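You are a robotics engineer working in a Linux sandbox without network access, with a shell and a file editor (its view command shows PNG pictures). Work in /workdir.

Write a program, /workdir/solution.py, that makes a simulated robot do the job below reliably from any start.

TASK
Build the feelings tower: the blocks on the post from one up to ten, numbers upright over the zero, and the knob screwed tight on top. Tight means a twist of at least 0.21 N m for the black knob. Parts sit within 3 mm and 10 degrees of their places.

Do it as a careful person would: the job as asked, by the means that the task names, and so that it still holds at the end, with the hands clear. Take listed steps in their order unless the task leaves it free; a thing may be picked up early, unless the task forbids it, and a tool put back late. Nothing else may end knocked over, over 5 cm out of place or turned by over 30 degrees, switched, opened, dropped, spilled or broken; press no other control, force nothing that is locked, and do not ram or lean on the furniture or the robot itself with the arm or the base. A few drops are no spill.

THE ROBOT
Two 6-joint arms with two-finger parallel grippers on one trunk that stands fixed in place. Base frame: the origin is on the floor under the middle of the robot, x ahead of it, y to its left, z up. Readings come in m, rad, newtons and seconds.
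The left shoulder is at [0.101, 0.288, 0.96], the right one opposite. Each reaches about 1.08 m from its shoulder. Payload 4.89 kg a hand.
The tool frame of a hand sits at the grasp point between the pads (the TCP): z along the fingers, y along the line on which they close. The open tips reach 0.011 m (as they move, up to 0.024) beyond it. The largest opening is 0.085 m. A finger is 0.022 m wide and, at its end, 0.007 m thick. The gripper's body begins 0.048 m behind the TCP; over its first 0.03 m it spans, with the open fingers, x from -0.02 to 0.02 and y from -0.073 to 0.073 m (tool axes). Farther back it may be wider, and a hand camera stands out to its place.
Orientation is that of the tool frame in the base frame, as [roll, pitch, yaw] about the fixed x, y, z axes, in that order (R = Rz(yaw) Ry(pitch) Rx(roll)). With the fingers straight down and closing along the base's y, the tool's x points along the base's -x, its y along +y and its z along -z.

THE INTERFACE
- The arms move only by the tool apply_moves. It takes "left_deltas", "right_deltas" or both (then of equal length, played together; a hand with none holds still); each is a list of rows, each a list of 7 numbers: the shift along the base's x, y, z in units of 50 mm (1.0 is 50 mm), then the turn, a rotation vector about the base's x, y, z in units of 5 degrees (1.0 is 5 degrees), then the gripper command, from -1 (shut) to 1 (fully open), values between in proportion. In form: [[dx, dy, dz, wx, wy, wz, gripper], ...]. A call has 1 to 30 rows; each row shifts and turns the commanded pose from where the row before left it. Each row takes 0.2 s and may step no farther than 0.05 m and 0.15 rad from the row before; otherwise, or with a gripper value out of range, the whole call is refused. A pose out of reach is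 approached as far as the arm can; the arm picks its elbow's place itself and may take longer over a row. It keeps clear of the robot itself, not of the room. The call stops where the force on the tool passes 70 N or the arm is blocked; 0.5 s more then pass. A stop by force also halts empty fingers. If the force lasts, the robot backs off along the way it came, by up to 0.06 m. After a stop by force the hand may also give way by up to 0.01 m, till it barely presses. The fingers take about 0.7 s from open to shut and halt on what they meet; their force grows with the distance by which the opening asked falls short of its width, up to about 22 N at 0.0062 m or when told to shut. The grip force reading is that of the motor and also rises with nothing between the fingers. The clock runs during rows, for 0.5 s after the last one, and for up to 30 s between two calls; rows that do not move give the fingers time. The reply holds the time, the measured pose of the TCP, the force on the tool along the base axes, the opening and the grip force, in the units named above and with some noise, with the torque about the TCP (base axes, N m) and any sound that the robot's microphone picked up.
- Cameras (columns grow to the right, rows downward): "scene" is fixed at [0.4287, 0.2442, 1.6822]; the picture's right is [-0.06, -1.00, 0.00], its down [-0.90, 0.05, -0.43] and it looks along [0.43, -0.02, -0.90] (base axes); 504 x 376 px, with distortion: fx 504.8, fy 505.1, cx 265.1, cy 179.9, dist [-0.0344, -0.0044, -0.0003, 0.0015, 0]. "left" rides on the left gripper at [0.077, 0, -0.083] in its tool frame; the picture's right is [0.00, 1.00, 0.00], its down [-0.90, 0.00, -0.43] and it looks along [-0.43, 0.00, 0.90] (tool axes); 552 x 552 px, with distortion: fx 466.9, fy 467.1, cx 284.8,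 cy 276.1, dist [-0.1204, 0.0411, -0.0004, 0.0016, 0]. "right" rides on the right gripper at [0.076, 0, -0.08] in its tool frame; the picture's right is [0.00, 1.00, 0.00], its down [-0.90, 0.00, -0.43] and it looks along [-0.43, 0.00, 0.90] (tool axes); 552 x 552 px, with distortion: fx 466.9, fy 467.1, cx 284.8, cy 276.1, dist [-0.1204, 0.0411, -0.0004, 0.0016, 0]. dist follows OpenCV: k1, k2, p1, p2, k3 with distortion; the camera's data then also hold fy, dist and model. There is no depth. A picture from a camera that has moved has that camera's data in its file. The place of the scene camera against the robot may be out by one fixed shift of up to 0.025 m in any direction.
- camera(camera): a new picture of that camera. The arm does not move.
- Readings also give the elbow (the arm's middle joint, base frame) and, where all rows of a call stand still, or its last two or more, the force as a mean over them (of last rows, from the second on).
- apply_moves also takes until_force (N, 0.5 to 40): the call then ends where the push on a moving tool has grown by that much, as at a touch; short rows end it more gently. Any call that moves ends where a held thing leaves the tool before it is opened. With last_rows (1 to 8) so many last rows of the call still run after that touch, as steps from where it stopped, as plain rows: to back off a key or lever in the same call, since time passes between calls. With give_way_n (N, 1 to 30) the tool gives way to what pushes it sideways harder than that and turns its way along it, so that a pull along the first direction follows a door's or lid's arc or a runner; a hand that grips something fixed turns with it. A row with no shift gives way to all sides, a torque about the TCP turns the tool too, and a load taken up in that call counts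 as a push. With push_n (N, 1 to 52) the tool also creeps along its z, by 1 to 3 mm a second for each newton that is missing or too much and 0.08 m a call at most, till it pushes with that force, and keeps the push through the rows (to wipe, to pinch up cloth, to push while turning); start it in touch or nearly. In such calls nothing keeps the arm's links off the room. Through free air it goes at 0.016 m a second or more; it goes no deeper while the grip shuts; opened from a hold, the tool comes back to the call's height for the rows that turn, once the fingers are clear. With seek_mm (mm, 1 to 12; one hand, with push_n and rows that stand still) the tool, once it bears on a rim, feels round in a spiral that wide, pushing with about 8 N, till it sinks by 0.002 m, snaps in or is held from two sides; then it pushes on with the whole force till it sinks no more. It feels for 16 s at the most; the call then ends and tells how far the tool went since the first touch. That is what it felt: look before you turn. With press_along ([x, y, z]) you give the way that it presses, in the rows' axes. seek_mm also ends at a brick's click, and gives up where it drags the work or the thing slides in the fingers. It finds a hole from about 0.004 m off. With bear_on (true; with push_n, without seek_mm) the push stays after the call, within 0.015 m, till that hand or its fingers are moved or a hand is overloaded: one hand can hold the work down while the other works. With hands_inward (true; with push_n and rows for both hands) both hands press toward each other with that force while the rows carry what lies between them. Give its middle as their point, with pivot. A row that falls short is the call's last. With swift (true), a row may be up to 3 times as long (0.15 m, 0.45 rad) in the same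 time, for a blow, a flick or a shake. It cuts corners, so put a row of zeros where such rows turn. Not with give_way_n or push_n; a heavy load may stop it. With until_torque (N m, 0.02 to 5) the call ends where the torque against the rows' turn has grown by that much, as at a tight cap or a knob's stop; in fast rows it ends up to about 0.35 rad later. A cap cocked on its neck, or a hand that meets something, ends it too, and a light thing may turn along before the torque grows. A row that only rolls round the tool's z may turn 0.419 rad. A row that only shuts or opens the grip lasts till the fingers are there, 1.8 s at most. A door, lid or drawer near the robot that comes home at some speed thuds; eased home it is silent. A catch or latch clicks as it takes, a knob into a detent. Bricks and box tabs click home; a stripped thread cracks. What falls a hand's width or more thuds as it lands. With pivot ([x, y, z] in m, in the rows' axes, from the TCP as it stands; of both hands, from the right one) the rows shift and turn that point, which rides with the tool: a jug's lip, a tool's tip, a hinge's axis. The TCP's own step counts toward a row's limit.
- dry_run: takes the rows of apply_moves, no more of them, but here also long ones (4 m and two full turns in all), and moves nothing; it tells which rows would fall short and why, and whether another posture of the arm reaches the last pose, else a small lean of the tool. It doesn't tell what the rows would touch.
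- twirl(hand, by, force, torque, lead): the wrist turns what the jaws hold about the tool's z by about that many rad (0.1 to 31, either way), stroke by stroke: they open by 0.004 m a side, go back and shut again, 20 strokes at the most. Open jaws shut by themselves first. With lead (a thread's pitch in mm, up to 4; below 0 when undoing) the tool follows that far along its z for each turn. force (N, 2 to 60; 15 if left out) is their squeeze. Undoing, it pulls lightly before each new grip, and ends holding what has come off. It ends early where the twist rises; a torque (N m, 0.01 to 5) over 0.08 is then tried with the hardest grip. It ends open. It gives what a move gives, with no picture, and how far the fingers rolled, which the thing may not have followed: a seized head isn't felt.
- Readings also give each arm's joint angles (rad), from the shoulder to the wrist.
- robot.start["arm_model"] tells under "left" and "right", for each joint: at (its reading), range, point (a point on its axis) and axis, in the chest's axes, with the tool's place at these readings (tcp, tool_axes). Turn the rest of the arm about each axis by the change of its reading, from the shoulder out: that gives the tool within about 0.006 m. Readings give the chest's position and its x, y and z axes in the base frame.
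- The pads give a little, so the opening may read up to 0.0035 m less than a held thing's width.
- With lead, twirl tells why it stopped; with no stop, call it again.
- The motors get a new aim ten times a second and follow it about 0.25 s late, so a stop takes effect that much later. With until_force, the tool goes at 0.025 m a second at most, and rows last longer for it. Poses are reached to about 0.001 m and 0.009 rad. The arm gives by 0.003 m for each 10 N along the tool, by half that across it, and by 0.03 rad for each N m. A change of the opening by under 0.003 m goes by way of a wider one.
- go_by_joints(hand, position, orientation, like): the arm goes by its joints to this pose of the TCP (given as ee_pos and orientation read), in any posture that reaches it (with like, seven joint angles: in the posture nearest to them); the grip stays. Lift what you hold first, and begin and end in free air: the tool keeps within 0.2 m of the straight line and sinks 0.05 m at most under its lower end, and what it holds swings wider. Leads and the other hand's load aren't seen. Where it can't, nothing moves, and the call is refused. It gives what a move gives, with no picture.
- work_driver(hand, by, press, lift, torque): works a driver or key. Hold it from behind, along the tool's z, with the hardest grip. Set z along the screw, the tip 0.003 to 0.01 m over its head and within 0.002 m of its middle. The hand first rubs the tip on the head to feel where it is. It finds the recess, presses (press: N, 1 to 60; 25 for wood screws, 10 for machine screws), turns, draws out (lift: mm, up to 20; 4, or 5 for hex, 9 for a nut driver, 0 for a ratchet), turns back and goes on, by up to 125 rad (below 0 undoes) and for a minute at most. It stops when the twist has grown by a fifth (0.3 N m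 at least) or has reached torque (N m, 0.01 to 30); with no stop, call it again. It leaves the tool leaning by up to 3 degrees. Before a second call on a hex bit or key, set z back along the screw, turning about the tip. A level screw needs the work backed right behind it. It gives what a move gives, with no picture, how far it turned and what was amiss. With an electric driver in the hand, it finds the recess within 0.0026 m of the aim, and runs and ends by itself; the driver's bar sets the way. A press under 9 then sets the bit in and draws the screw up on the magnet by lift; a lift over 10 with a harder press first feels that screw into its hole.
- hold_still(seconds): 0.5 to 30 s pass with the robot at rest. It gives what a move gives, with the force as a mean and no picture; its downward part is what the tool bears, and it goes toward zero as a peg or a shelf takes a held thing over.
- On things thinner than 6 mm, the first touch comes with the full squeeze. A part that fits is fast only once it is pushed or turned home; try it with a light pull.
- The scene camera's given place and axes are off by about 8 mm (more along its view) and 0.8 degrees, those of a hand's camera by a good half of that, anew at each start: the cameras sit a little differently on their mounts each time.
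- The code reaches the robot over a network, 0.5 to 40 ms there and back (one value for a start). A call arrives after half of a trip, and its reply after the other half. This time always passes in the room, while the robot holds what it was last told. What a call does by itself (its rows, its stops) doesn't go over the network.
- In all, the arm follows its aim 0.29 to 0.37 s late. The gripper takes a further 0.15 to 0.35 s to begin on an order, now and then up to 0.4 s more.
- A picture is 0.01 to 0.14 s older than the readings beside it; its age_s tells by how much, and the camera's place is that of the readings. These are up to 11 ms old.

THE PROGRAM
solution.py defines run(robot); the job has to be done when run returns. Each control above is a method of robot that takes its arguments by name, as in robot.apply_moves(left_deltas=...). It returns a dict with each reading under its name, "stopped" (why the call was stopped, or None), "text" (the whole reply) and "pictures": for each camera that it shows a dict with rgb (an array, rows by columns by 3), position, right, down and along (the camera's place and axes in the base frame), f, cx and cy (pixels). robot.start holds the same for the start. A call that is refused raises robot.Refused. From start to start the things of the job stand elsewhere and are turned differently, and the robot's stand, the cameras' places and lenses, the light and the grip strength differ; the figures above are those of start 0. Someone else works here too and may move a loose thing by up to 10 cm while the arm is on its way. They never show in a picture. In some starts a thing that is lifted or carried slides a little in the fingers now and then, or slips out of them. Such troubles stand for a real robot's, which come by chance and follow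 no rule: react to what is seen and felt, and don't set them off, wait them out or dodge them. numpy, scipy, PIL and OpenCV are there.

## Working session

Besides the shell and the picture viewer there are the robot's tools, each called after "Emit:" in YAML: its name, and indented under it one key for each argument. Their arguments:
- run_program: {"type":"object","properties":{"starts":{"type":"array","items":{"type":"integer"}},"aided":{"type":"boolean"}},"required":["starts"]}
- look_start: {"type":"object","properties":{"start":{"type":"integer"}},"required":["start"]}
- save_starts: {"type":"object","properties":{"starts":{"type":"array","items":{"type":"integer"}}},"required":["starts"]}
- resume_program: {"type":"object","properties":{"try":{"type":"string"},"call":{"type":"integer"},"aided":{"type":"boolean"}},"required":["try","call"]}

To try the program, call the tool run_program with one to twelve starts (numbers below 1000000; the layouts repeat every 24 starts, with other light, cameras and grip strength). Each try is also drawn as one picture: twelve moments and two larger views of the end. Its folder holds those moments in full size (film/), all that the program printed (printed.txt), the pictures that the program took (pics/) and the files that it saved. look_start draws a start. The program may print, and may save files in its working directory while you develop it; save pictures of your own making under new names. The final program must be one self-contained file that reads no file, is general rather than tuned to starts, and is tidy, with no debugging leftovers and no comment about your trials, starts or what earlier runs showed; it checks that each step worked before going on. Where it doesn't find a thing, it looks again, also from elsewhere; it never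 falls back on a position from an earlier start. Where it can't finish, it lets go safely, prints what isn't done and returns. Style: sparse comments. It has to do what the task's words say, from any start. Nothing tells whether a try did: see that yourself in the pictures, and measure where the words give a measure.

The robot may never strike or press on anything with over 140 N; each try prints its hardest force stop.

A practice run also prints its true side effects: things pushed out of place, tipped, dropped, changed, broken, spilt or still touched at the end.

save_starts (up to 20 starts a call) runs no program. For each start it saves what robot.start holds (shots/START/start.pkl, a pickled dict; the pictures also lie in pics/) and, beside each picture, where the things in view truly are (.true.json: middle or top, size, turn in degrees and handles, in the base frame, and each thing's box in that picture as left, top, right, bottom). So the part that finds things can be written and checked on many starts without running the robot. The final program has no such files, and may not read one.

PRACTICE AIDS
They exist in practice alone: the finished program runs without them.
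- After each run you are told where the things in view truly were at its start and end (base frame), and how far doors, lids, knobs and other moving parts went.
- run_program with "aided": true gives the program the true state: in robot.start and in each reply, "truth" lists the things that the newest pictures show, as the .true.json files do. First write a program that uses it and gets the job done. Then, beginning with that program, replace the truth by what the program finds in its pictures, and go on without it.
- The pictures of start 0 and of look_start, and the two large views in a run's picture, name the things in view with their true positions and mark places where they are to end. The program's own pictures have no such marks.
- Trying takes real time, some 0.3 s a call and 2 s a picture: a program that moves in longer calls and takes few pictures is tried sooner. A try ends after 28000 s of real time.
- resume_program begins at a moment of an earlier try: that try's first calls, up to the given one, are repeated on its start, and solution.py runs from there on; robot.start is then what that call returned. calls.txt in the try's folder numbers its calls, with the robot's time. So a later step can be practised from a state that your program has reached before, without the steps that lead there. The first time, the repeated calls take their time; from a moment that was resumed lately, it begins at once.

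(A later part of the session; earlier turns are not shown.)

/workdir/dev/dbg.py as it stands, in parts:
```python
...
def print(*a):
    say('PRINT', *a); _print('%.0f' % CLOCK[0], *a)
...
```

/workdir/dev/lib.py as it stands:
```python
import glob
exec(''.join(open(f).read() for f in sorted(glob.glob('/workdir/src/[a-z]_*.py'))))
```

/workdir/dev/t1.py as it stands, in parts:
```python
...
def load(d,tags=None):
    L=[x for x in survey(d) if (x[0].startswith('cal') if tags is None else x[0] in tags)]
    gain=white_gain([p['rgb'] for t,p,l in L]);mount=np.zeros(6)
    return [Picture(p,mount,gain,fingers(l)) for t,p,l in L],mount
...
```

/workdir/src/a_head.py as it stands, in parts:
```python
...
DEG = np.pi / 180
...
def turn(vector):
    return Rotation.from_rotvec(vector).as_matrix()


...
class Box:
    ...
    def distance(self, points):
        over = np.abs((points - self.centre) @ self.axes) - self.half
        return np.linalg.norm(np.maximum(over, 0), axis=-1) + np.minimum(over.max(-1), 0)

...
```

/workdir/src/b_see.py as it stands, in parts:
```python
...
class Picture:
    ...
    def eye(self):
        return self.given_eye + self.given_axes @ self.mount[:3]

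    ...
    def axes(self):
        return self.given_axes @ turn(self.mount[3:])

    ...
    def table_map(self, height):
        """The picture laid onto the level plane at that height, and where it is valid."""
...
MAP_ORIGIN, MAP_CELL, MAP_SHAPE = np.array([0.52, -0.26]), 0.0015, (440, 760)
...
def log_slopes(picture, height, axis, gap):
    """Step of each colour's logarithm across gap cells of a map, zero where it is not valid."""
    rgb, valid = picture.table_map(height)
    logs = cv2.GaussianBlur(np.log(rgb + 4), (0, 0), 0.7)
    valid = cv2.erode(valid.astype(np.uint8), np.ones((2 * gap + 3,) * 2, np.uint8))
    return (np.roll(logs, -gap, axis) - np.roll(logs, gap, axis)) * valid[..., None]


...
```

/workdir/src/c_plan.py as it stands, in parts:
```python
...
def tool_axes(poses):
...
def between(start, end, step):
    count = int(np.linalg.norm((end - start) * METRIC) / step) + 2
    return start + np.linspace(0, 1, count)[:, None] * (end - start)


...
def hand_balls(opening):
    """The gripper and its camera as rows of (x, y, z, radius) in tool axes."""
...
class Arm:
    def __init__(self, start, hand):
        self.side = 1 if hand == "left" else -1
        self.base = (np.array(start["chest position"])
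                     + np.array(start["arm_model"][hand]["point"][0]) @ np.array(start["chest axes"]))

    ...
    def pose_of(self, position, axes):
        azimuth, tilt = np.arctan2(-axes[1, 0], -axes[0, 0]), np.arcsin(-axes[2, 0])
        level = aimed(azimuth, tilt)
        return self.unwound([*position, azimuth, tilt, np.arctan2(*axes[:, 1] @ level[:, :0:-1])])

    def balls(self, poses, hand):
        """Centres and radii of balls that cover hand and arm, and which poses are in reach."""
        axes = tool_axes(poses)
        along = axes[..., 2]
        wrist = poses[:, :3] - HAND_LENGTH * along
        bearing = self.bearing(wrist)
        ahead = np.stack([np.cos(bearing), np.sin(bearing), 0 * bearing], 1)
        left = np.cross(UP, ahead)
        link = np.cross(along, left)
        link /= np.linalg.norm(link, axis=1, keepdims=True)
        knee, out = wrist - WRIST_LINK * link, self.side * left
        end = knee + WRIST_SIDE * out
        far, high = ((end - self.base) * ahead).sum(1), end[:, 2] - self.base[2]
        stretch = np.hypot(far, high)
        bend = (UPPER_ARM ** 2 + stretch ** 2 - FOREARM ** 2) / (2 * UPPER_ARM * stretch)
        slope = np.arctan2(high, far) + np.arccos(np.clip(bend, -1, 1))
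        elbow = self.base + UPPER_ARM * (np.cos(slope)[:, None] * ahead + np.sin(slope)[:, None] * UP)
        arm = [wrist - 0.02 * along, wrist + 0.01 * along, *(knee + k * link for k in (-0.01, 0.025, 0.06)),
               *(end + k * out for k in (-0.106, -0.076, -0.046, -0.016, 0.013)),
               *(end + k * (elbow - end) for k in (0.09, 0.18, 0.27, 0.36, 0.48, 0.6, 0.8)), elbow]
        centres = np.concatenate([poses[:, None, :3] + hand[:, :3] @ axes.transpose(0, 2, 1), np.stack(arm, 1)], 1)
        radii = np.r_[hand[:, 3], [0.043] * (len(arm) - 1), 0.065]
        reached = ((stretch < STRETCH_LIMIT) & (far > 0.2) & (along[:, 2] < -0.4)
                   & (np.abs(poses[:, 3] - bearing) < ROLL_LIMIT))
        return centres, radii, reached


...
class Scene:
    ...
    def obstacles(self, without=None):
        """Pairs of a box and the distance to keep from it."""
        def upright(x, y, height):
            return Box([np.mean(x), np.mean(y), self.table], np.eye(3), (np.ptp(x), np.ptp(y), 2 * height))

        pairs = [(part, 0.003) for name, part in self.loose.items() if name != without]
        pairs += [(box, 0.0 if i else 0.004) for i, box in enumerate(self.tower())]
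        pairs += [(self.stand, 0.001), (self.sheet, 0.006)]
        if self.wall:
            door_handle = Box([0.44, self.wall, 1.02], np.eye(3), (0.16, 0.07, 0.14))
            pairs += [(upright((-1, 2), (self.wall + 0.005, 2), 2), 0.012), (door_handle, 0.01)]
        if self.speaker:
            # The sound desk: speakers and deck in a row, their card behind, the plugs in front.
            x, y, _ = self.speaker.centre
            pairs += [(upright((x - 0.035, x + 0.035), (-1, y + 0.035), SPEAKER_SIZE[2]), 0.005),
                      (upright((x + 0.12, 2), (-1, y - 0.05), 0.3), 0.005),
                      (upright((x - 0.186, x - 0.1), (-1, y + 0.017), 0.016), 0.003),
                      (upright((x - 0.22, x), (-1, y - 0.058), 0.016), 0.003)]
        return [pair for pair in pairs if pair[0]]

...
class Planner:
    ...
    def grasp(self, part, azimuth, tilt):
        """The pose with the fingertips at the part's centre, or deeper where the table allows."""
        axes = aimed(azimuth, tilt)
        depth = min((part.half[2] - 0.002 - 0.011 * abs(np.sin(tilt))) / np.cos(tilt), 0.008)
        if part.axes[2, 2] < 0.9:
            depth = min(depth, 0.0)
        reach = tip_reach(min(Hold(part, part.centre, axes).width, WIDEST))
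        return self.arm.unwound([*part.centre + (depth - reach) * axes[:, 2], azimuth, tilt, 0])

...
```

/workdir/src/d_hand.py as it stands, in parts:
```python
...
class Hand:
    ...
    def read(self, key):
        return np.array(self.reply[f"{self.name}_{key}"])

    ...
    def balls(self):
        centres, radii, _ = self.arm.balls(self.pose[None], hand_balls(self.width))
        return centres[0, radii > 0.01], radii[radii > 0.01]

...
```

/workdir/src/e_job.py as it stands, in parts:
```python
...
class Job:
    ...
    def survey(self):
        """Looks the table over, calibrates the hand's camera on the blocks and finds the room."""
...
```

View /workdir/runs/007_start16/film.png

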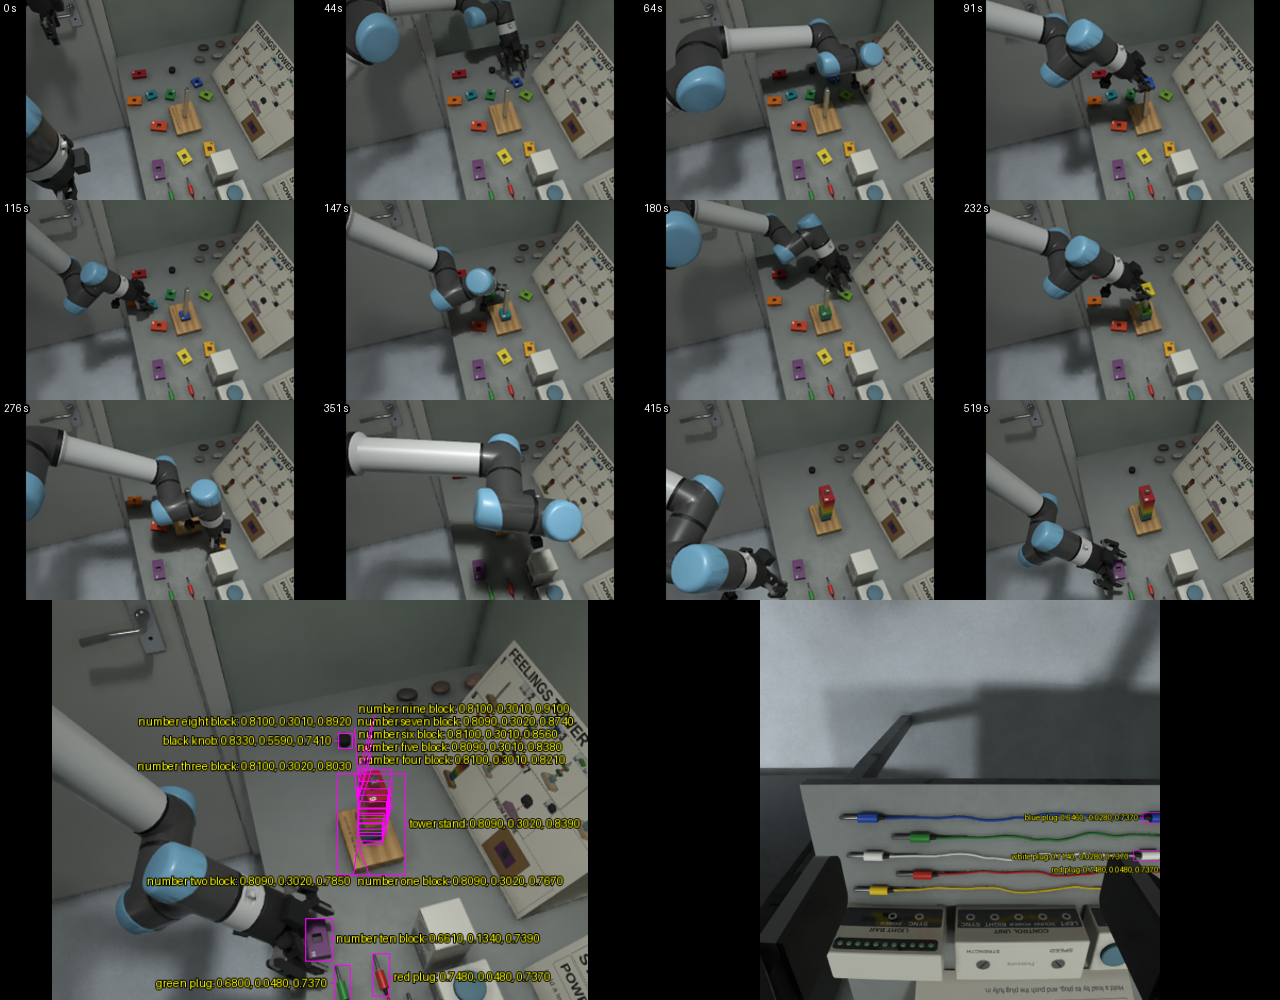

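```bash
cd /workdir && cat > dev/k2.py <<'EOF'
import sys;sys.path.insert(0,'dev')
from lib import *; import pickle
L=pickle.load(open(sys.argv[1]+'/log.pkl','rb'));st=L[0][2];arm=Arm(st,'left')
stud=np.array([float(sys.argv[2]),float(sys.argv[3]),0.948])
post=Box(stud-[0,0,.1],np.eye(3),(.012,.012,.2))
prev=None
for i,(m,k,o) in enumerate(L):
    if 'left_ee_pos' not in o: continue
    pose=arm.pose_of(np.array(o['left_ee_pos']),Rotation.from_euler('xyz',o['left_orientation']).as_matrix())
    if m=='apply_moves' and 'left_deltas' in k:
        P=prev[:3].copy();R=tool_axes(prev);path=[prev]
        for r in k['left_deltas']:
            P=P+np.array(r[:3])*.05;R=turn(np.array(r[3:6])*5*DEG)@R;path.append(arm.pose_of(P,R))
        path=np.vstack([between(a,b,.004) for a,b in zip(path,path[1:])]) if not o['stopped'] else between(prev,pose,.004)
        c,r,_=arm.balls(path,hand_balls(.05));c=c[:,-18:];d=post.distance(c)
        e=post.distance(arm.balls(pose[None],hand_balls(.05))[0][0,-18:])
        le=[(x[:22],o[x]) for x in o if 'leant' in x or 'blocked' in x]
        if d.min()<.075 or le: print(i,'path min %.3f ball %d'%(d.min(),d.min(0).argmin()),'end %.3f ball %d'%(e.min(),e.argmin()),le,(o['stopped'] or '')[:40],(pose[3:]/DEG).round())
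    prev=pose
EOF
python dev/k2.py runs/007_start16 0.8095 0.302; grep -n 'print stand' runs/007_start13/trace.txt | head -1
```

```text
25 path min 0.054 ball 3 end 0.085 ball 2 []  [103.  35.   0.]
27 path min 0.058 ball 2 end 0.060 ball 2 []  [104.  35.  -0.]
28 path min 0.038 ball 2 end 0.039 ball 2 [('the left forearm leant', '')]  [103.  35.  -0.]
29 path min 0.038 ball 2 end 0.039 ball 2 [('the left forearm leant', '')]  [103.  35.  -0.]
30 path min 0.039 ball 2 end 0.038 ball 2 [('the left forearm leant', '')]  [104.  35.   0.]
31 path min 0.038 ball 2 end 0.086 ball 2 [('the left forearm leant', '')]  [103.  35.  -1.]
136 path min 0.056 ball 8 end 0.061 ball 8 [('the left forearm leant', '')]  [-102.    8.   -1.]
137 path min 0.056 ball 8 end 0.061 ball 8 [('the left forearm leant', '')]  [-102.    8.   -1.]
138 path min 0.056 ball 8 end 0.060 ball 8 [('the left forearm leant', '')]  [-102.    8.   -0.]
139 path min 0.060 ball 8 end 0.072 ball 7 [('the left forearm leant', '')] stopped in row 2 (left hand): the arm wa [-102.    8.   -1.]
140 path min 0.072 ball 7 end 0.072 ball 7 []  [-102.    8.   -1.]
141 path min 0.072 ball 7 end 0.072 ball 7 []  [-102.    8.   -1.]
142 path min 0.072 ball 7 end 0.113 ball 8 []  [-102.    8.    0.]
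148 path min 0.049 ball 7 end 0.048 ball 7 []  [-107.   16.   -0.]
149 path min 0.048 ball 7 end 0.050 ball 7 []  [-107.   16.    0.]
150 path min 0.050 ball 7 end 0.050 ball 7 []  [-107.   16.    0.]
151 path min 0.050 ball 7 end 0.109 ball 7 []  [-107.   16.    0.]
154 path min 0.063 ball 8 end 0.063 ball 8 [] stopped in row 5 (left hand): the force  [-28.  16.  -0.]
155 path min 0.063 ball 8 end 0.063 ball 8 []  [-28.  16.  -0.]
156 path min 0.063 ball 8 end 0.098 ball 8 []  [-28.  16.  -0.]
211 path min 0.239 ball 9 end 0.401 ball 1 [('the left forearm leant', '')]  [-8. 38. -0.]
213 path min 0.392 ball 1 end 0.392 ball 1 [('the left forearm leant', '')] stopped in row 2 (left hand): the arm wa [-8. 38.  0.]
214 path min 0.392 ball 1 end 0.396 ball 1 [('the left forearm leant', '')] stopped in row 5 (left hand): the force  [-7. 38.  0.]
215 path min 0.390 ball 1 end 0.390 ball 1 [('the left forearm leant', '')] stopped in row 3 (left hand): the arm wa [-8. 38.  0.]
217 path min 0.390 ball 1 end 0.400 ball 1 [('the left forearm leant', '')]  [-7. 38.  0.]
219 path min 0.399 ball 1 end 0.397 ball 1 [('the left forearm leant', '')]  [-7. 38.  0.]
220 path min 0.397 ball 1 end 0.401 ball 1 [('the left forearm leant', '')]  [-8. 38. -0.]
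221 path min 0.398 ball 1 end 0.400 ball 1 [('the left forearm leant', '')]  [-7. 38.  0.]
222 path min 0.398 ball 1 end 0.397 ball 1 [('the left forearm leant', '')]  [-7. 38. -0.]
223 path min 0.397 ball 1 end 0.397 ball 1 [('the left forearm leant', '')]  [-8. 38. -0.]
224 path min 0.397 ball 1 end 0.397 ball 1 [('the left forearm leant', '')]  [-8. 38. -0.]
225 path min 0.397 ball 1 end 0.403 ball 1 [('the left forearm leant', '')]  [-8. 38.  0.]
226 path min 0.259 ball 9 end 0.264 ball 9 [('the left forearm leant', '')]  [89. 39. -0.]
16:  22.4  print stand[849.5, 287.2, 747.4] yaw -67 up 1.00 lead 0.19
```

```bash
cd /workdir && cat > dev/rp.py <<'EOF'
"""replay helpers: pictures of a run"""
import sys;sys.path.insert(0,'/workdir/dev')
from lib import *; import pickle,os,json
def log_of(d): return pickle.load(open(d+'/log.pkl','rb'))
def files_of(d,L,cam='left'):
    """call number -> picture file"""
    fs=sorted(glob.glob(d+'/pics/*_%s.json'%cam));out={};j=0
    for i,(m,k,o) in enumerate(L):
        p=(o.get('pictures') or {}).get(cam)
        if p:
            for jj in range(j,len(fs)):
                if np.allclose(json.load(open(fs[jj]))['position'],p['position'],atol=2e-4):
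                    out[i]=fs[jj][:-4]+'png';j=jj+1;break
    return out
def data_of(L,F,i,cam='left'):
    p=dict(L[i][2]['pictures'][cam]);p['rgb']=cv2.imread(F[i])[...,::-1].copy();p['number']=i;return p
class Replay:
    """answers the program's calls from a log, as long as the methods agree"""
    class Refused(Exception): pass
    class End(Exception): pass
    def __init__(s,d,upto=None):
        s.L=log_of(d);s.F=files_of(d,s.L);s.i=0;s.start=s.L[0][2];s.upto=upto or len(s.L)-1
    def __getattr__(s,name):
        def call(**k):
            s.i+=1
            if s.i>s.upto or s.L[s.i][0]!=name: raise Replay.End((s.i,name))
            o=dict(s.L[s.i][2])
            if name=='camera': o['pictures']={'left':data_of(s.L,s.F,s.i)}
            return o
        return call
EOF
cat > dev/w1.py <<'EOF'
from rp import *
for d in sys.argv[1:]:
    R=Replay(d);print(d,list(R.F.items())[:4])
    job=Job(R)
    try: job.survey()
    except Replay.End as e: print(e)
    pictures=job.pictures[1];table=job.scene.table
    ys = MAP_ORIGIN[1] + np.arange(MAP_SHAPE[1]) * MAP_CELL
    rows = slice(*((np.array([0.62, 1.0]) - MAP_ORIGIN[0]) / MAP_CELL).astype(int))
    for picture in pictures[:6]:
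        score = np.zeros(MAP_SHAPE[1])
        slopes = log_slopes(picture, table, 1, 1)[rows]
        sharp = slopes - (np.roll(slopes, 3, 1) + np.roll(slopes, -3, 1)) / 2
        tint = sharp[..., 1] - sharp[..., ::2].mean(-1)
        for signal, cap in ((sharp.mean(-1), 0.06), (tint, 0.02)):
            pieces = np.clip(signal, -cap, cap)[:240].reshape(6, 40, -1).mean(1) / cap
            score += np.abs(pieces).mean(0) ** 2
        score[ys<.5]=0;o=np.argsort(-score)[:6];print([(round(ys[i],3),round(score[i],2)) for i in o])
    cv2.imwrite('v/a.png',np.vstack([(p.table_map(table)[0][...,::-1]*p.table_map(table)[1][...,None]*1.5).clip(0,255).astype(np.uint8) for p in pictures[:2]]))
EOF
OMP_NUM_THREADS=1 python dev/w1.py runs/007_start13 runs/007_start16
```

```text
runs/007_start13 [(0, 'runs/007_start13/pics/000_left.png'), (3, 'runs/007_start13/pics/004_left.png'), (5, 'runs/007_start13/pics/006_left.png'), (7, 'runs/007_start13/pics/009_left.png')]
[(np.float64(0.522), np.float64(0.06)), (np.float64(0.516), np.float64(0.04)), (np.float64(0.52), np.float64(0.04)), (np.float64(0.526), np.float64(0.03)), (np.float64(0.517), np.float64(0.03)), (np.float64(0.518), np.float64(0.03))]
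[(np.float64(0.667), np.float64(0.6)), (np.float64(0.668), np.float64(0.43)), (np.float64(0.662), np.float64(0.25)), (np.float64(0.666), np.float64(0.2)), (np.float64(0.673), np.float64(0.19)), (np.float64(0.672), np.float64(0.17))]
[(np.float64(0.524), np.float64(0.03)), (np.float64(0.518), np.float64(0.02)), (np.float64(0.514), np.float64(0.02)), (np.float64(0.526), np.float64(0.02)), (np.float64(0.52), np.float64(0.02)), (np.float64(0.522), np.float64(0.02))]
[(np.float64(0.876), np.float64(0.24)), (np.float64(0.879), np.float64(0.0)), (np.float64(0.877), np.float64(0.0)), (np.float64(0.836), np.float64(0.0)), (np.float64(0.838), np.float64(0.0)), (np.float64(0.839), np.float64(0.0))]
[(np.float64(-0.26), np.float64(0.0)), (np.float64(-0.258), np.float64(0.0)), (np.float64(-0.257), np.float64(0.0)), (np.float64(-0.256), np.float64(0.0)), (np.float64(-0.254), np.float64(0.0)), (np.float64(-0.252), np.float64(0.0))]
[(np.float64(0.876), np.float64(0.15)), (np.float64(0.879), np.float64(0.0)), (np.float64(0.877), np.float64(0.0)), (np.float64(0.836), np.float64(0.0)), (np.float64(0.838), np.float64(0.0)), (np.float64(0.839), np.float64(0.0))]
runs/007_start16 [(0, 'runs/007_start16/pics/000_left.png'), (3, 'runs/007_start16/pics/004_left.png'), (5, 'runs/007_start16/pics/006_left.png'), (7, 'runs/007_start16/pics/009_left.png')]
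[(np.float64(0.57), np.float64(0.09)), (np.float64(0.562), np.float64(0.08)), (np.float64(0.564), np.float64(0.08)), (np.float64(0.566), np.float64(0.07)), (np.float64(0.556), np.float64(0.07)), (np.float64(0.558), np.float64(0.07))]
[(np.float64(0.718), np.float64(0.63)), (np.float64(0.72), np.float64(0.45)), (np.float64(0.716), np.float64(0.32)), (np.float64(0.714), np.float64(0.2)), (np.float64(0.722), np.float64(0.2)), (np.float64(0.724), np.float64(0.19))]
[(np.float64(0.501), np.float64(0.08)), (np.float64(0.504), np.float64(0.06)), (np.float64(0.502), np.float64(0.06)), (np.float64(0.508), np.float64(0.03)), (np.float64(0.507), np.float64(0.03)), (np.float64(0.505), np.float64(0.03))]
[(np.float64(0.876), np.float64(0.22)), (np.float64(0.879), np.float64(0.0)), (np.float64(0.877), np.float64(0.0)), (np.float64(0.836), np.float64(0.0)), (np.float64(0.838), np.float64(0.0)), (np.float64(0.839), np.float64(0.0))]
[(np.float64(-0.26), np.float64(0.0)), (np.float64(-0.258), np.float64(0.0)), (np.float64(-0.257), np.float64(0.0)), (np.float64(-0.256), np.float64(0.0)), (np.float64(-0.254), np.float64(0.0)), (np.float64(-0.252), np.float64(0.0))]
[(np.float64(0.876), np.float64(1.44)), (np.float64(0.879), np.float64(0.01)), (np.float64(0.877), np.float64(0.01)), (np.float64(0.836), np.float64(0.0)), (np.float64(0.838), np.float64(0.0)), (np.float64(0.839), np.float64(0.0))]
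```

```bash
cd /workdir && python - <<'EOF'
import pickle,numpy as np
L=pickle.load(open('runs/005_start0/log.pkl','rb'))
print(type(L[0]),len(L))
for e in L[-30:]:
    o=[x for x in e if isinstance(x,dict) and 'text' in x]
    if not o: print([type(x) for x in e]);continue
    o=o[0]
    print([x for x in e if isinstance(x,(str,int))],o['time_s'],o['left_ee_pos'],o['left_orientation'],o['left_force'],o['left_moment'][2],o['left_grip_width'],(o['stopped'] or '')[:90],[(k,v) for k,v in o.items() if not k.startswith(('left_','right_','chest')) and k not in('text','pictures','truth','stopped','time_s')])
EOF
tail -30 runs/005_start0/printed.txt | cut -c1-260
```

```text
<class 'tuple'> 50
chest axes: [[1.0, 0.0, 0.0], [0.0, 1.0, 0.0], [0.0, 0.0, 1.0]]
stops so far: 1
fingers rolled: 13.998
strokes: 6
time_s: 328.8
left_ee_pos: [0.8135, 0.1836, 0.9693]
left_orientation: [3.114, 0.003, -2.805]
left_force: [-0.8, -0.4, -0.1]
left_mean force: [-0.13, 0.01, -0.14]
left_moment: [0.0, 0.03, -0.02]
left_grip_width: 0.044
left_grasp_force: 0.0
left_joint angles: [0.141, 0.761, 0.0, 0.949, 1.702, 1.597, 0.478]
left_elbow: [0.3475, 0.3709, 1.2676]
right_ee_pos: [0.6606, 0.0308, 0.9693]
right_orientation: [-3.131, 1.08, -2.347]
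right_force: [0.5, -0.3, 0.0]
right_mean force: [-0.09, -0.04, -0.19]
right_moment: [0.01, 0.0, -0.02]
right_grip_width: 0.0851
right_grasp_force: 0.1
right_joint angles: [0.339, 0.597, 0.0, 1.906, 3.54, 1.183, -0.225]
right_elbow: [0.2834, -0.3345, 1.3136]
chest position: [0.0002, 0.0001, 0.96]
chest axes: [[1.0, 0.0, 0.0], [0.0, 1.0, 0.0], [0.0, 0.0, 1.0]]
stops so far: 1
fingers rolled: 12.322
strokes: 9
stopped: the twist at the wrist rose to the torque asked for
left move [0.8135 0.1836 1.0493] err [-0.2  0.2  0.8] deg [-0.03 -0.25 -0.12] F [-0.7, 0.3, -0.4] w 0.05 t 330.1 {'stops so far': 1}Traceback (most recent call last):
  File "<stdin>", line 8, in <module>
KeyError: 'time_s'
```

```bash
cd /workdir && grep -n 'stopped\|fingers rolled\|strokes\|^left move\|^left_ee_pos\|^left_moment\|knob\|^time_s' runs/005_start0/printed.txt | tail -45 | cut -c1-220; ls -la src
```

```text
36:left move [0.7481 0.189  0.8971] err [-0.6 -1.8 -0.4] deg [-0.1  -0.21 -0.02] F [-0.1, -0.3, -0.3] w 0.0648 t 78.3 {}
37:left move [0.7481 0.189  1.02  ] err [ 0.4  0.1 -0.2] deg [-0.08 -0.09 -0.08] F [-0.4, 0.4, 0.2] w 0.0648 t 80.0 {}
38:left move [0.647  0.2136 1.02  ] err [-0.8 -1.2  0.8] deg [-0.29 -0.66 -0.15] F [-0.2, -0.2, 0.2] w 0.0561 t 81.6 {}
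39:left move [0.6099 0.1987 0.8768] err [-0.6  1.8  1.7] deg [-0.21 -0.51 -0.1 ] F [0.3, -0.4, -0.9] w 0.0561 t 83.7 {}
40:left move [0.6748 0.2249 0.7868] err [ 1.4  1.8 -0.3] deg [-0.17 -0.37 -0.03] F [-0.5, -0.2, -0.5] w 0.0561 t 85.6 {}
41:left move [0.6748 0.2249 0.7568] err [1.7 0.8 1.2] deg [-0.17 -0.37 -0.03] F [0.0, 0.0, 0.3] w 0.0561 t 87.5 {}
43:left move [0.6748 0.2249 0.8068] err [0.7 0.6 1.5] deg [-0.17 -0.37 -0.03] F [0.5, -0.6, 0.3] w 0.0378 t 91.0 {}
44:left move [0.6748 0.2249 0.9868] err [ 0.2 -2.5 -1.5] deg [-0.19 -0.31 -0.03] F [0.9, 0.3, 0.0] w 0.0378 t 92.9 {}
45:stopped stopped in row 17 (left hand): the arm was blocked; the commanded pose is now the measured one
46:left move [0.8203 0.2822 0.9828] err [-28.9 -13.8   0.3] deg [-0.42  0.31 22.73] F [-0.3, -0.1, -0.1] w 0.0378 t 96.7 {'the left forearm leant on something, up to 47 N': '', 'stops so far': 1, 'stopped in row 17 (left
47:left move [0.8093 0.1929 0.9828] err [ 0.1 -0.2  0.5] deg [0.14 0.06 0.37] F [1.0, 0.2, 0.0] w 0.0378 t 98.9 {'the left forearm leant on something, up to 4 N': '', 'stops so far': 1}
48:stopped stopped in row 8 (left hand): the force on the tool changed by as much as was asked; the commanded pose now lies on the row's line, as far along as the tool got
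49:left move [0.8093 0.1929 0.9428] err [ 0.4 -0.9 19. ] deg [-0.22  0.01  0.32] F [0.2, -1.7, -0.8] w 0.0378 t 101.2 {'stops so far': 1, 'stopped in row 8 (left hand)': "the force on the tool changed by as much as was a
50:stopped stopped in row 8 (left hand): the force on the tool changed by as much as was asked; the commanded pose now lies on the row's line, as far along as the tool got
51:left move [0.8093 0.1929 0.8078] err [-0.1 -0.7 27.3] deg [ 0.42  0.02 -0.26] F [-0.7, -2.8, -1.1] w 0.0378 t 107.2 {'stops so far': 1, 'stopped in row 8 (left hand)': "the force on the tool changed by as much as was 
54:left move [0.8152 0.2411 0.8981] err [1.  2.2 2.2] deg [-0.15 -0.37  0.21] F [-0.4, -0.7, 0.1] w 0.0542 t 110.8 {'stops so far': 1}
55:left move [0.8152 0.2411 1.02  ] err [0.6 1.1 1.3] deg [-0.14 -0.33  0.18] F [0.7, 0.3, -0.3] w 0.0542 t 112.5 {'stops so far': 1}
56:left move [0.87 0.1  1.02] err [1.4 1.9 2.4] deg [ 0.05 -0.21  0.13] F [0.0, -0.7, 0.4] w 0.0504 t 116.8 {'stops so far': 1}
57:left move [0.91 0.1  0.84] err [0.4 1.9 1.7] deg [-0.07 -0.28  0.17] F [-0.5, -0.8, -0.3] w 0.0504 t 120.2 {'stops so far': 1}
58:left move [0.918 0.11  0.79 ] err [0.7 1.6 1.6] deg [-0.07 -0.28  0.17] F [-0.1, -0.6, -0.2] w 0.0504 t 121.7 {'stops so far': 1}
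59:left move [0.918  0.11   0.7568] err [0.5 1.4 1.1] deg [-0.07 -0.28  0.17] F [0.6, 0.0, -0.3] w 0.0504 t 123.7 {'stops so far': 1}
61:left move [0.918 0.11  0.82 ] err [0.6 0.4 1.1] deg [-0.07 -0.28  0.17] F [1.4, 0.2, -0.2] w 0.0295 t 127.0 {'stops so far': 1}
62:left move [0.87 0.1  0.88] err [0.2 1.3 1.2] deg [-0.07 -0.28  0.17] F [0.0, 0.5, -0.5] w 0.0295 t 128.3 {'stops so far': 1}
63:left move [0.87   0.1    0.9868] err [-0.9  1.   1.8] deg [-0.06 -0.22  0.17] F [-0.6, -1.2, -0.5] w 0.0295 t 129.9 {'stops so far': 1}
64:left move [0.808  0.182  0.9818] err [-0.2  1.5  1.6] deg [-0.07 -0.28  0.11] F [-0.1, -0.6, -0.2] w 0.0295 t 131.9 {'stops so far': 1}
66:stopped stopped in row 7 (left hand): the force on the tool changed by as much as was asked; the commanded pose now lies on the row's line, as far along as the tool got
67:left move [0.808  0.182  0.9618] err [ 0.4  1.  11.1] deg [ 0.05 -0.24  0.11] F [1.0, -0.9, 0.2] w 0.0295 t 137.1 {'stops so far': 1, 'stopped in row 7 (left hand)': "the force on the tool changed by as much as was as
68:knob bottom 0.9460987566744747
69:time_s: 190.8
70:left_ee_pos: [0.8117, 0.1852, 0.9725]
74:left_moment: [-0.03, 0.01, -0.02]
91:fingers rolled: 13.998
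92:strokes: 6
93:time_s: 254.0
94:left_ee_pos: [0.8126, 0.184, 0.97]
98:left_moment: [-0.03, -0.01, 0.0]
115:fingers rolled: 13.998
116:strokes: 6
117:time_s: 328.8
118:left_ee_pos: [0.8135, 0.1836, 0.9693]
122:left_moment: [0.0, 0.03, -0.02]
139:fingers rolled: 12.322
140:strokes: 9
141:stopped: the twist at the wrist rose to the torque asked for
142:left move [0.8135 0.1836 1.0493] err [-0.2  0.2  0.8] deg [-0.03 -0.25 -0.12] F [-0.7, 0.3, -0.4] w 0.05 t 330.1 {'stops so far': 1}
total 88
drwxr-xr-x 2 agent agent  4096 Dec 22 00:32 .
drwxr-xr-x 9 agent agent  4096 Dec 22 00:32 ..
-rw-r--r-- 1 agent agent  3719 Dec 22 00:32 a_head.py
-rw-r--r-- 1 agent agent 20730 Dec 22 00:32 b_see.py
-rw-r--r-- 1 agent agent 24226 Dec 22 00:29 c_plan.py
-rw-r--r-- 1 agent agent  2965 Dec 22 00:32 d_hand.py
-rw-r--r-- 1 agent agent 21112 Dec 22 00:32 e_job.py
```

```bash
cd /workdir && python - <<'EOF'
import re
def sub(f,a,b,n=1):
    s=open(f).read(); assert s.count(a)>=1,(f,a); assert n!=1 or s.count(a)==1,(f,a,s.count(a)); open(f,'w').write(s.replace(a,b))
B,C,D,E='src/b_see.py','src/c_plan.py','src/d_hand.py','src/e_job.py'
sub(B,"valid = cv2.erode(valid.astype(np.uint8), np.ones((2 * gap + 3,) * 2, np.uint8))","valid = ndimage.minimum_filter(valid, 2 * gap + 3, mode=\"constant\")")
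sub(C,"""               *(end + k * out for k in (-0.106, -0.076, -0.046, -0.016, 0.013)),
               *(end + k * (elbow - end) for k in (0.09, 0.18, 0.27, 0.36, 0.48, 0.6, 0.8)), elbow]
        centres = np.concatenate([poses[:, None, :3] + hand[:, :3] @ axes.transpose(0, 2, 1), np.stack(arm, 1)], 1)
        radii = np.r_[hand[:, 3], [0.043] * (len(arm) - 1), 0.065]
""","""               *(end + k * out for k in (-0.106, -0.076, -0.046))]
        forearm = [end + k * (elbow - end) - 0.007 * out for k in (0, 0.1, 0.2, 0.3, 0.4, 0.52, 0.66, 0.82, 1)]
        centres = np.hstack([poses[:, None, :3] + hand[:, :3] @ axes.transpose(0, 2, 1), np.stack(arm + forearm, 1)])
        radii = np.r_[hand[:, 3], [0.043 + self.swell] * len(arm), [0.061 + self.swell] * len(forearm)]
""")
sub(C,"""        self.side = 1 if hand == "left" else -1
""","""        self.side = 1 if hand == "left" else -1
        self.swell = 0.0
""")
sub(C,"door_handle = Box([0.44, self.wall, 1.02], np.eye(3), (0.16, 0.07, 0.14))","door_handle = Box([0.425, self.wall, 1.01], np.eye(3), (0.19, 0.084, 0.15))")
sub(C,"(door_handle, 0.01)]","(door_handle, 0.008)]")
sub(C,"/ np.cos(tilt), 0.008)","/ np.cos(tilt), 0.008 if part.is_block else 0.0055)")
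EOF
OMP_NUM_THREADS=1 timeout 550 python dev/p1.py 0 1 2 3 4 5 6 7 8 9 10 11 > /tmp/p_a.txt 2>&1 &
OMP_NUM_THREADS=1 timeout 550 python dev/p1.py 12 13 14 15 16 17 18 19 20 21 22 23 > /tmp/p_b.txt 2>&1; wait; cat /tmp/p_a.txt /tmp/p_b.txt
```

```text
0 t6.7 vias 29 1 [70/40 6cm] 2 3 4 5 [17/31 16cm] 6 7 [6/8 4cm] 8 [39/0 1cm] 9 10 knob
1 t4.9 vias 21 1 [-1/0 1cm] 2 [77/40 0cm] 3 4 [75/0 2cm] 5 [-84/8 0cm] 6 7 [5/0 2cm] 8 9 10 knob
2 t13.0 vias 31 DRAG(83 -35 -0|0|[-4 -1]) [-25/0 4cm] 1 2 3 4 5 [30/0 2cm] 6 7 8 9 10 knob
3 t47.0 vias 32 [31/-8 0cm] 1 2 3 4 5 [-41/31 13cm] 6 7 [68/0 1cm] 8 [13/0 1cm] 9 10 [61/24 9cm] knob
4 t16.8 vias 35 DRAG(54 -62 28|0|[0 8]) [105/-50 21cm] 1 2 [14/0 1cm] 3 4 5 6 7 [5/24 1cm] 8 9 10 knob
5 t6.3 vias 23 [-57/16 1cm] 1 [76/40 2cm] 2 [6/0 1cm] 3 4 5 6 [-91/0 3cm] 7 [-3/31 20cm] 8 [7/-8 1cm] 9 10 knob
6 t5.0 vias 17 [-16/0 1cm] 1 2 [-6/0 1cm] 3 4 [-21/0 1cm] 5 [5/8 2cm] 6 [73/24 1cm] 7 [-0/0 3cm] 8 [77/31 1cm] 9 10 knob
7 t14.4 vias 25 DRAG(-174 -46 2|85|[-2  3]) [9/31 2cm] 1 2 3 4 [-76/0 1cm] 5 6 7 8 [98/16 2cm] 9 10 knob
8 t22.7 vias 33 DRAG(122 -55 -32|85|[3 3]) [101/-50 6cm] 1 [52/-8 3cm] 2 3 4 [-16/0 3cm] 5 [-8/0 4cm] 6 [4/0 1cm] 7 [-34/0 1cm] 8 [-4/0 2cm] 9 10 [-14/24 7cm] knob
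9 t5.9 vias 30 [-66/24 3cm] 1 [-16/0 3cm] 2 3 4 5 [-8/40 25cm] 6 7 8 9 10 knob
10 t14.4 vias 29 DRAG(95 -43 -0|0|[-3  5]) [-43/0 1cm] 1 2 3 4 5 [35/-8 6cm] 6 [20/0 0cm] 7 8 [45/0 0cm] 9 10 knob
11 t8.1 vias 37 [-55/16 7cm] 1 2 3 [-16/31 5cm] 4 [96/31 2cm] 5 [-21/40 7cm] 6 [-6/0 1cm] 7 8 9 10 knob
12 t10.1 vias 35 1 [45/-8 1cm] 2 [-28/0 2cm] 3 [11/0 4cm] 4 [-25/-16 1cm] 5 [-7/31 23cm] 6 [-23/-8 2cm] 7 [11/0 1cm] 8 [-38/0 1cm] 9 [-36/0 1cm] 10 knob
13 t2.8 vias 17 [-18/0 1cm] 1 2 3 [-79/0 0cm] 4 5 6 7 8 9 10 knob
14 t6.6 vias 33 1 2 3 [-26/-8 0cm] 4 [-4/-16 1cm] 5 6 7 [49/0 2cm] 8 [-1/50 2cm] 9 10 knob
15 t18.6 vias 19 DRAG(-11 39 -2|85|[-1  4]) [-48/31 19cm] 1 [-75/-8 1cm] 2 3 4 5 6 [69/40 30cm] 7 [30/0 2cm] 8 [-16/0 1cm] 9 10 knob
16 t4.6 vias 29 1 2 3 4 5 [-102/16 1cm] 6 7 8 9 10 knob
17 t12.2 vias 24 1 [5/0 3cm] 2 3 4 5 DRAG(-74 12 14|85|[-2  3]) [43/-8 1cm] 6 7 8 9 10 knob
18 t36.8 vias 29 DRAG(-137 -12 -42|0|[0 4]) 1 2 [49/0 1cm] 3 4 [34/24 1cm] 5 [-35/24 6cm] 6 7 8 9 10 [67/31 12cm] knob
19 t27.9 vias 24 [-70/16 11cm] 1 2 3 4 5 [-16/24 27cm] 6 7 [-0/0 1cm] 8 [53/24 12cm] 9 10 [-2/-16 6cm] knob
20 t26.5 vias 25 [-87/0 1cm] 1 [86/40 1cm] 2 [-13/-8 3cm] 3 [13/-8 0cm] 4 5 6 [29/31 1cm] 7 8 [90/8 2cm] 9 10 [56/31 11cm] knob
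21 t4.8 vias 19 1 [23/0 1cm] 2 [39/8 6cm] 3 4 5 6 7 [-39/24 9cm] 8 9 10 knob
22 t6.3 vias 32 [-18/40 6cm] 1 2 3 4 5 [46/-8 3cm] 6 [-68/-31 0cm] 7 8 9 10 knob
23 t19.4 vias 21 1 2 3 4 5 6 7 [-46/24 2cm] 8 9 10 [73/24 7cm] knob
```

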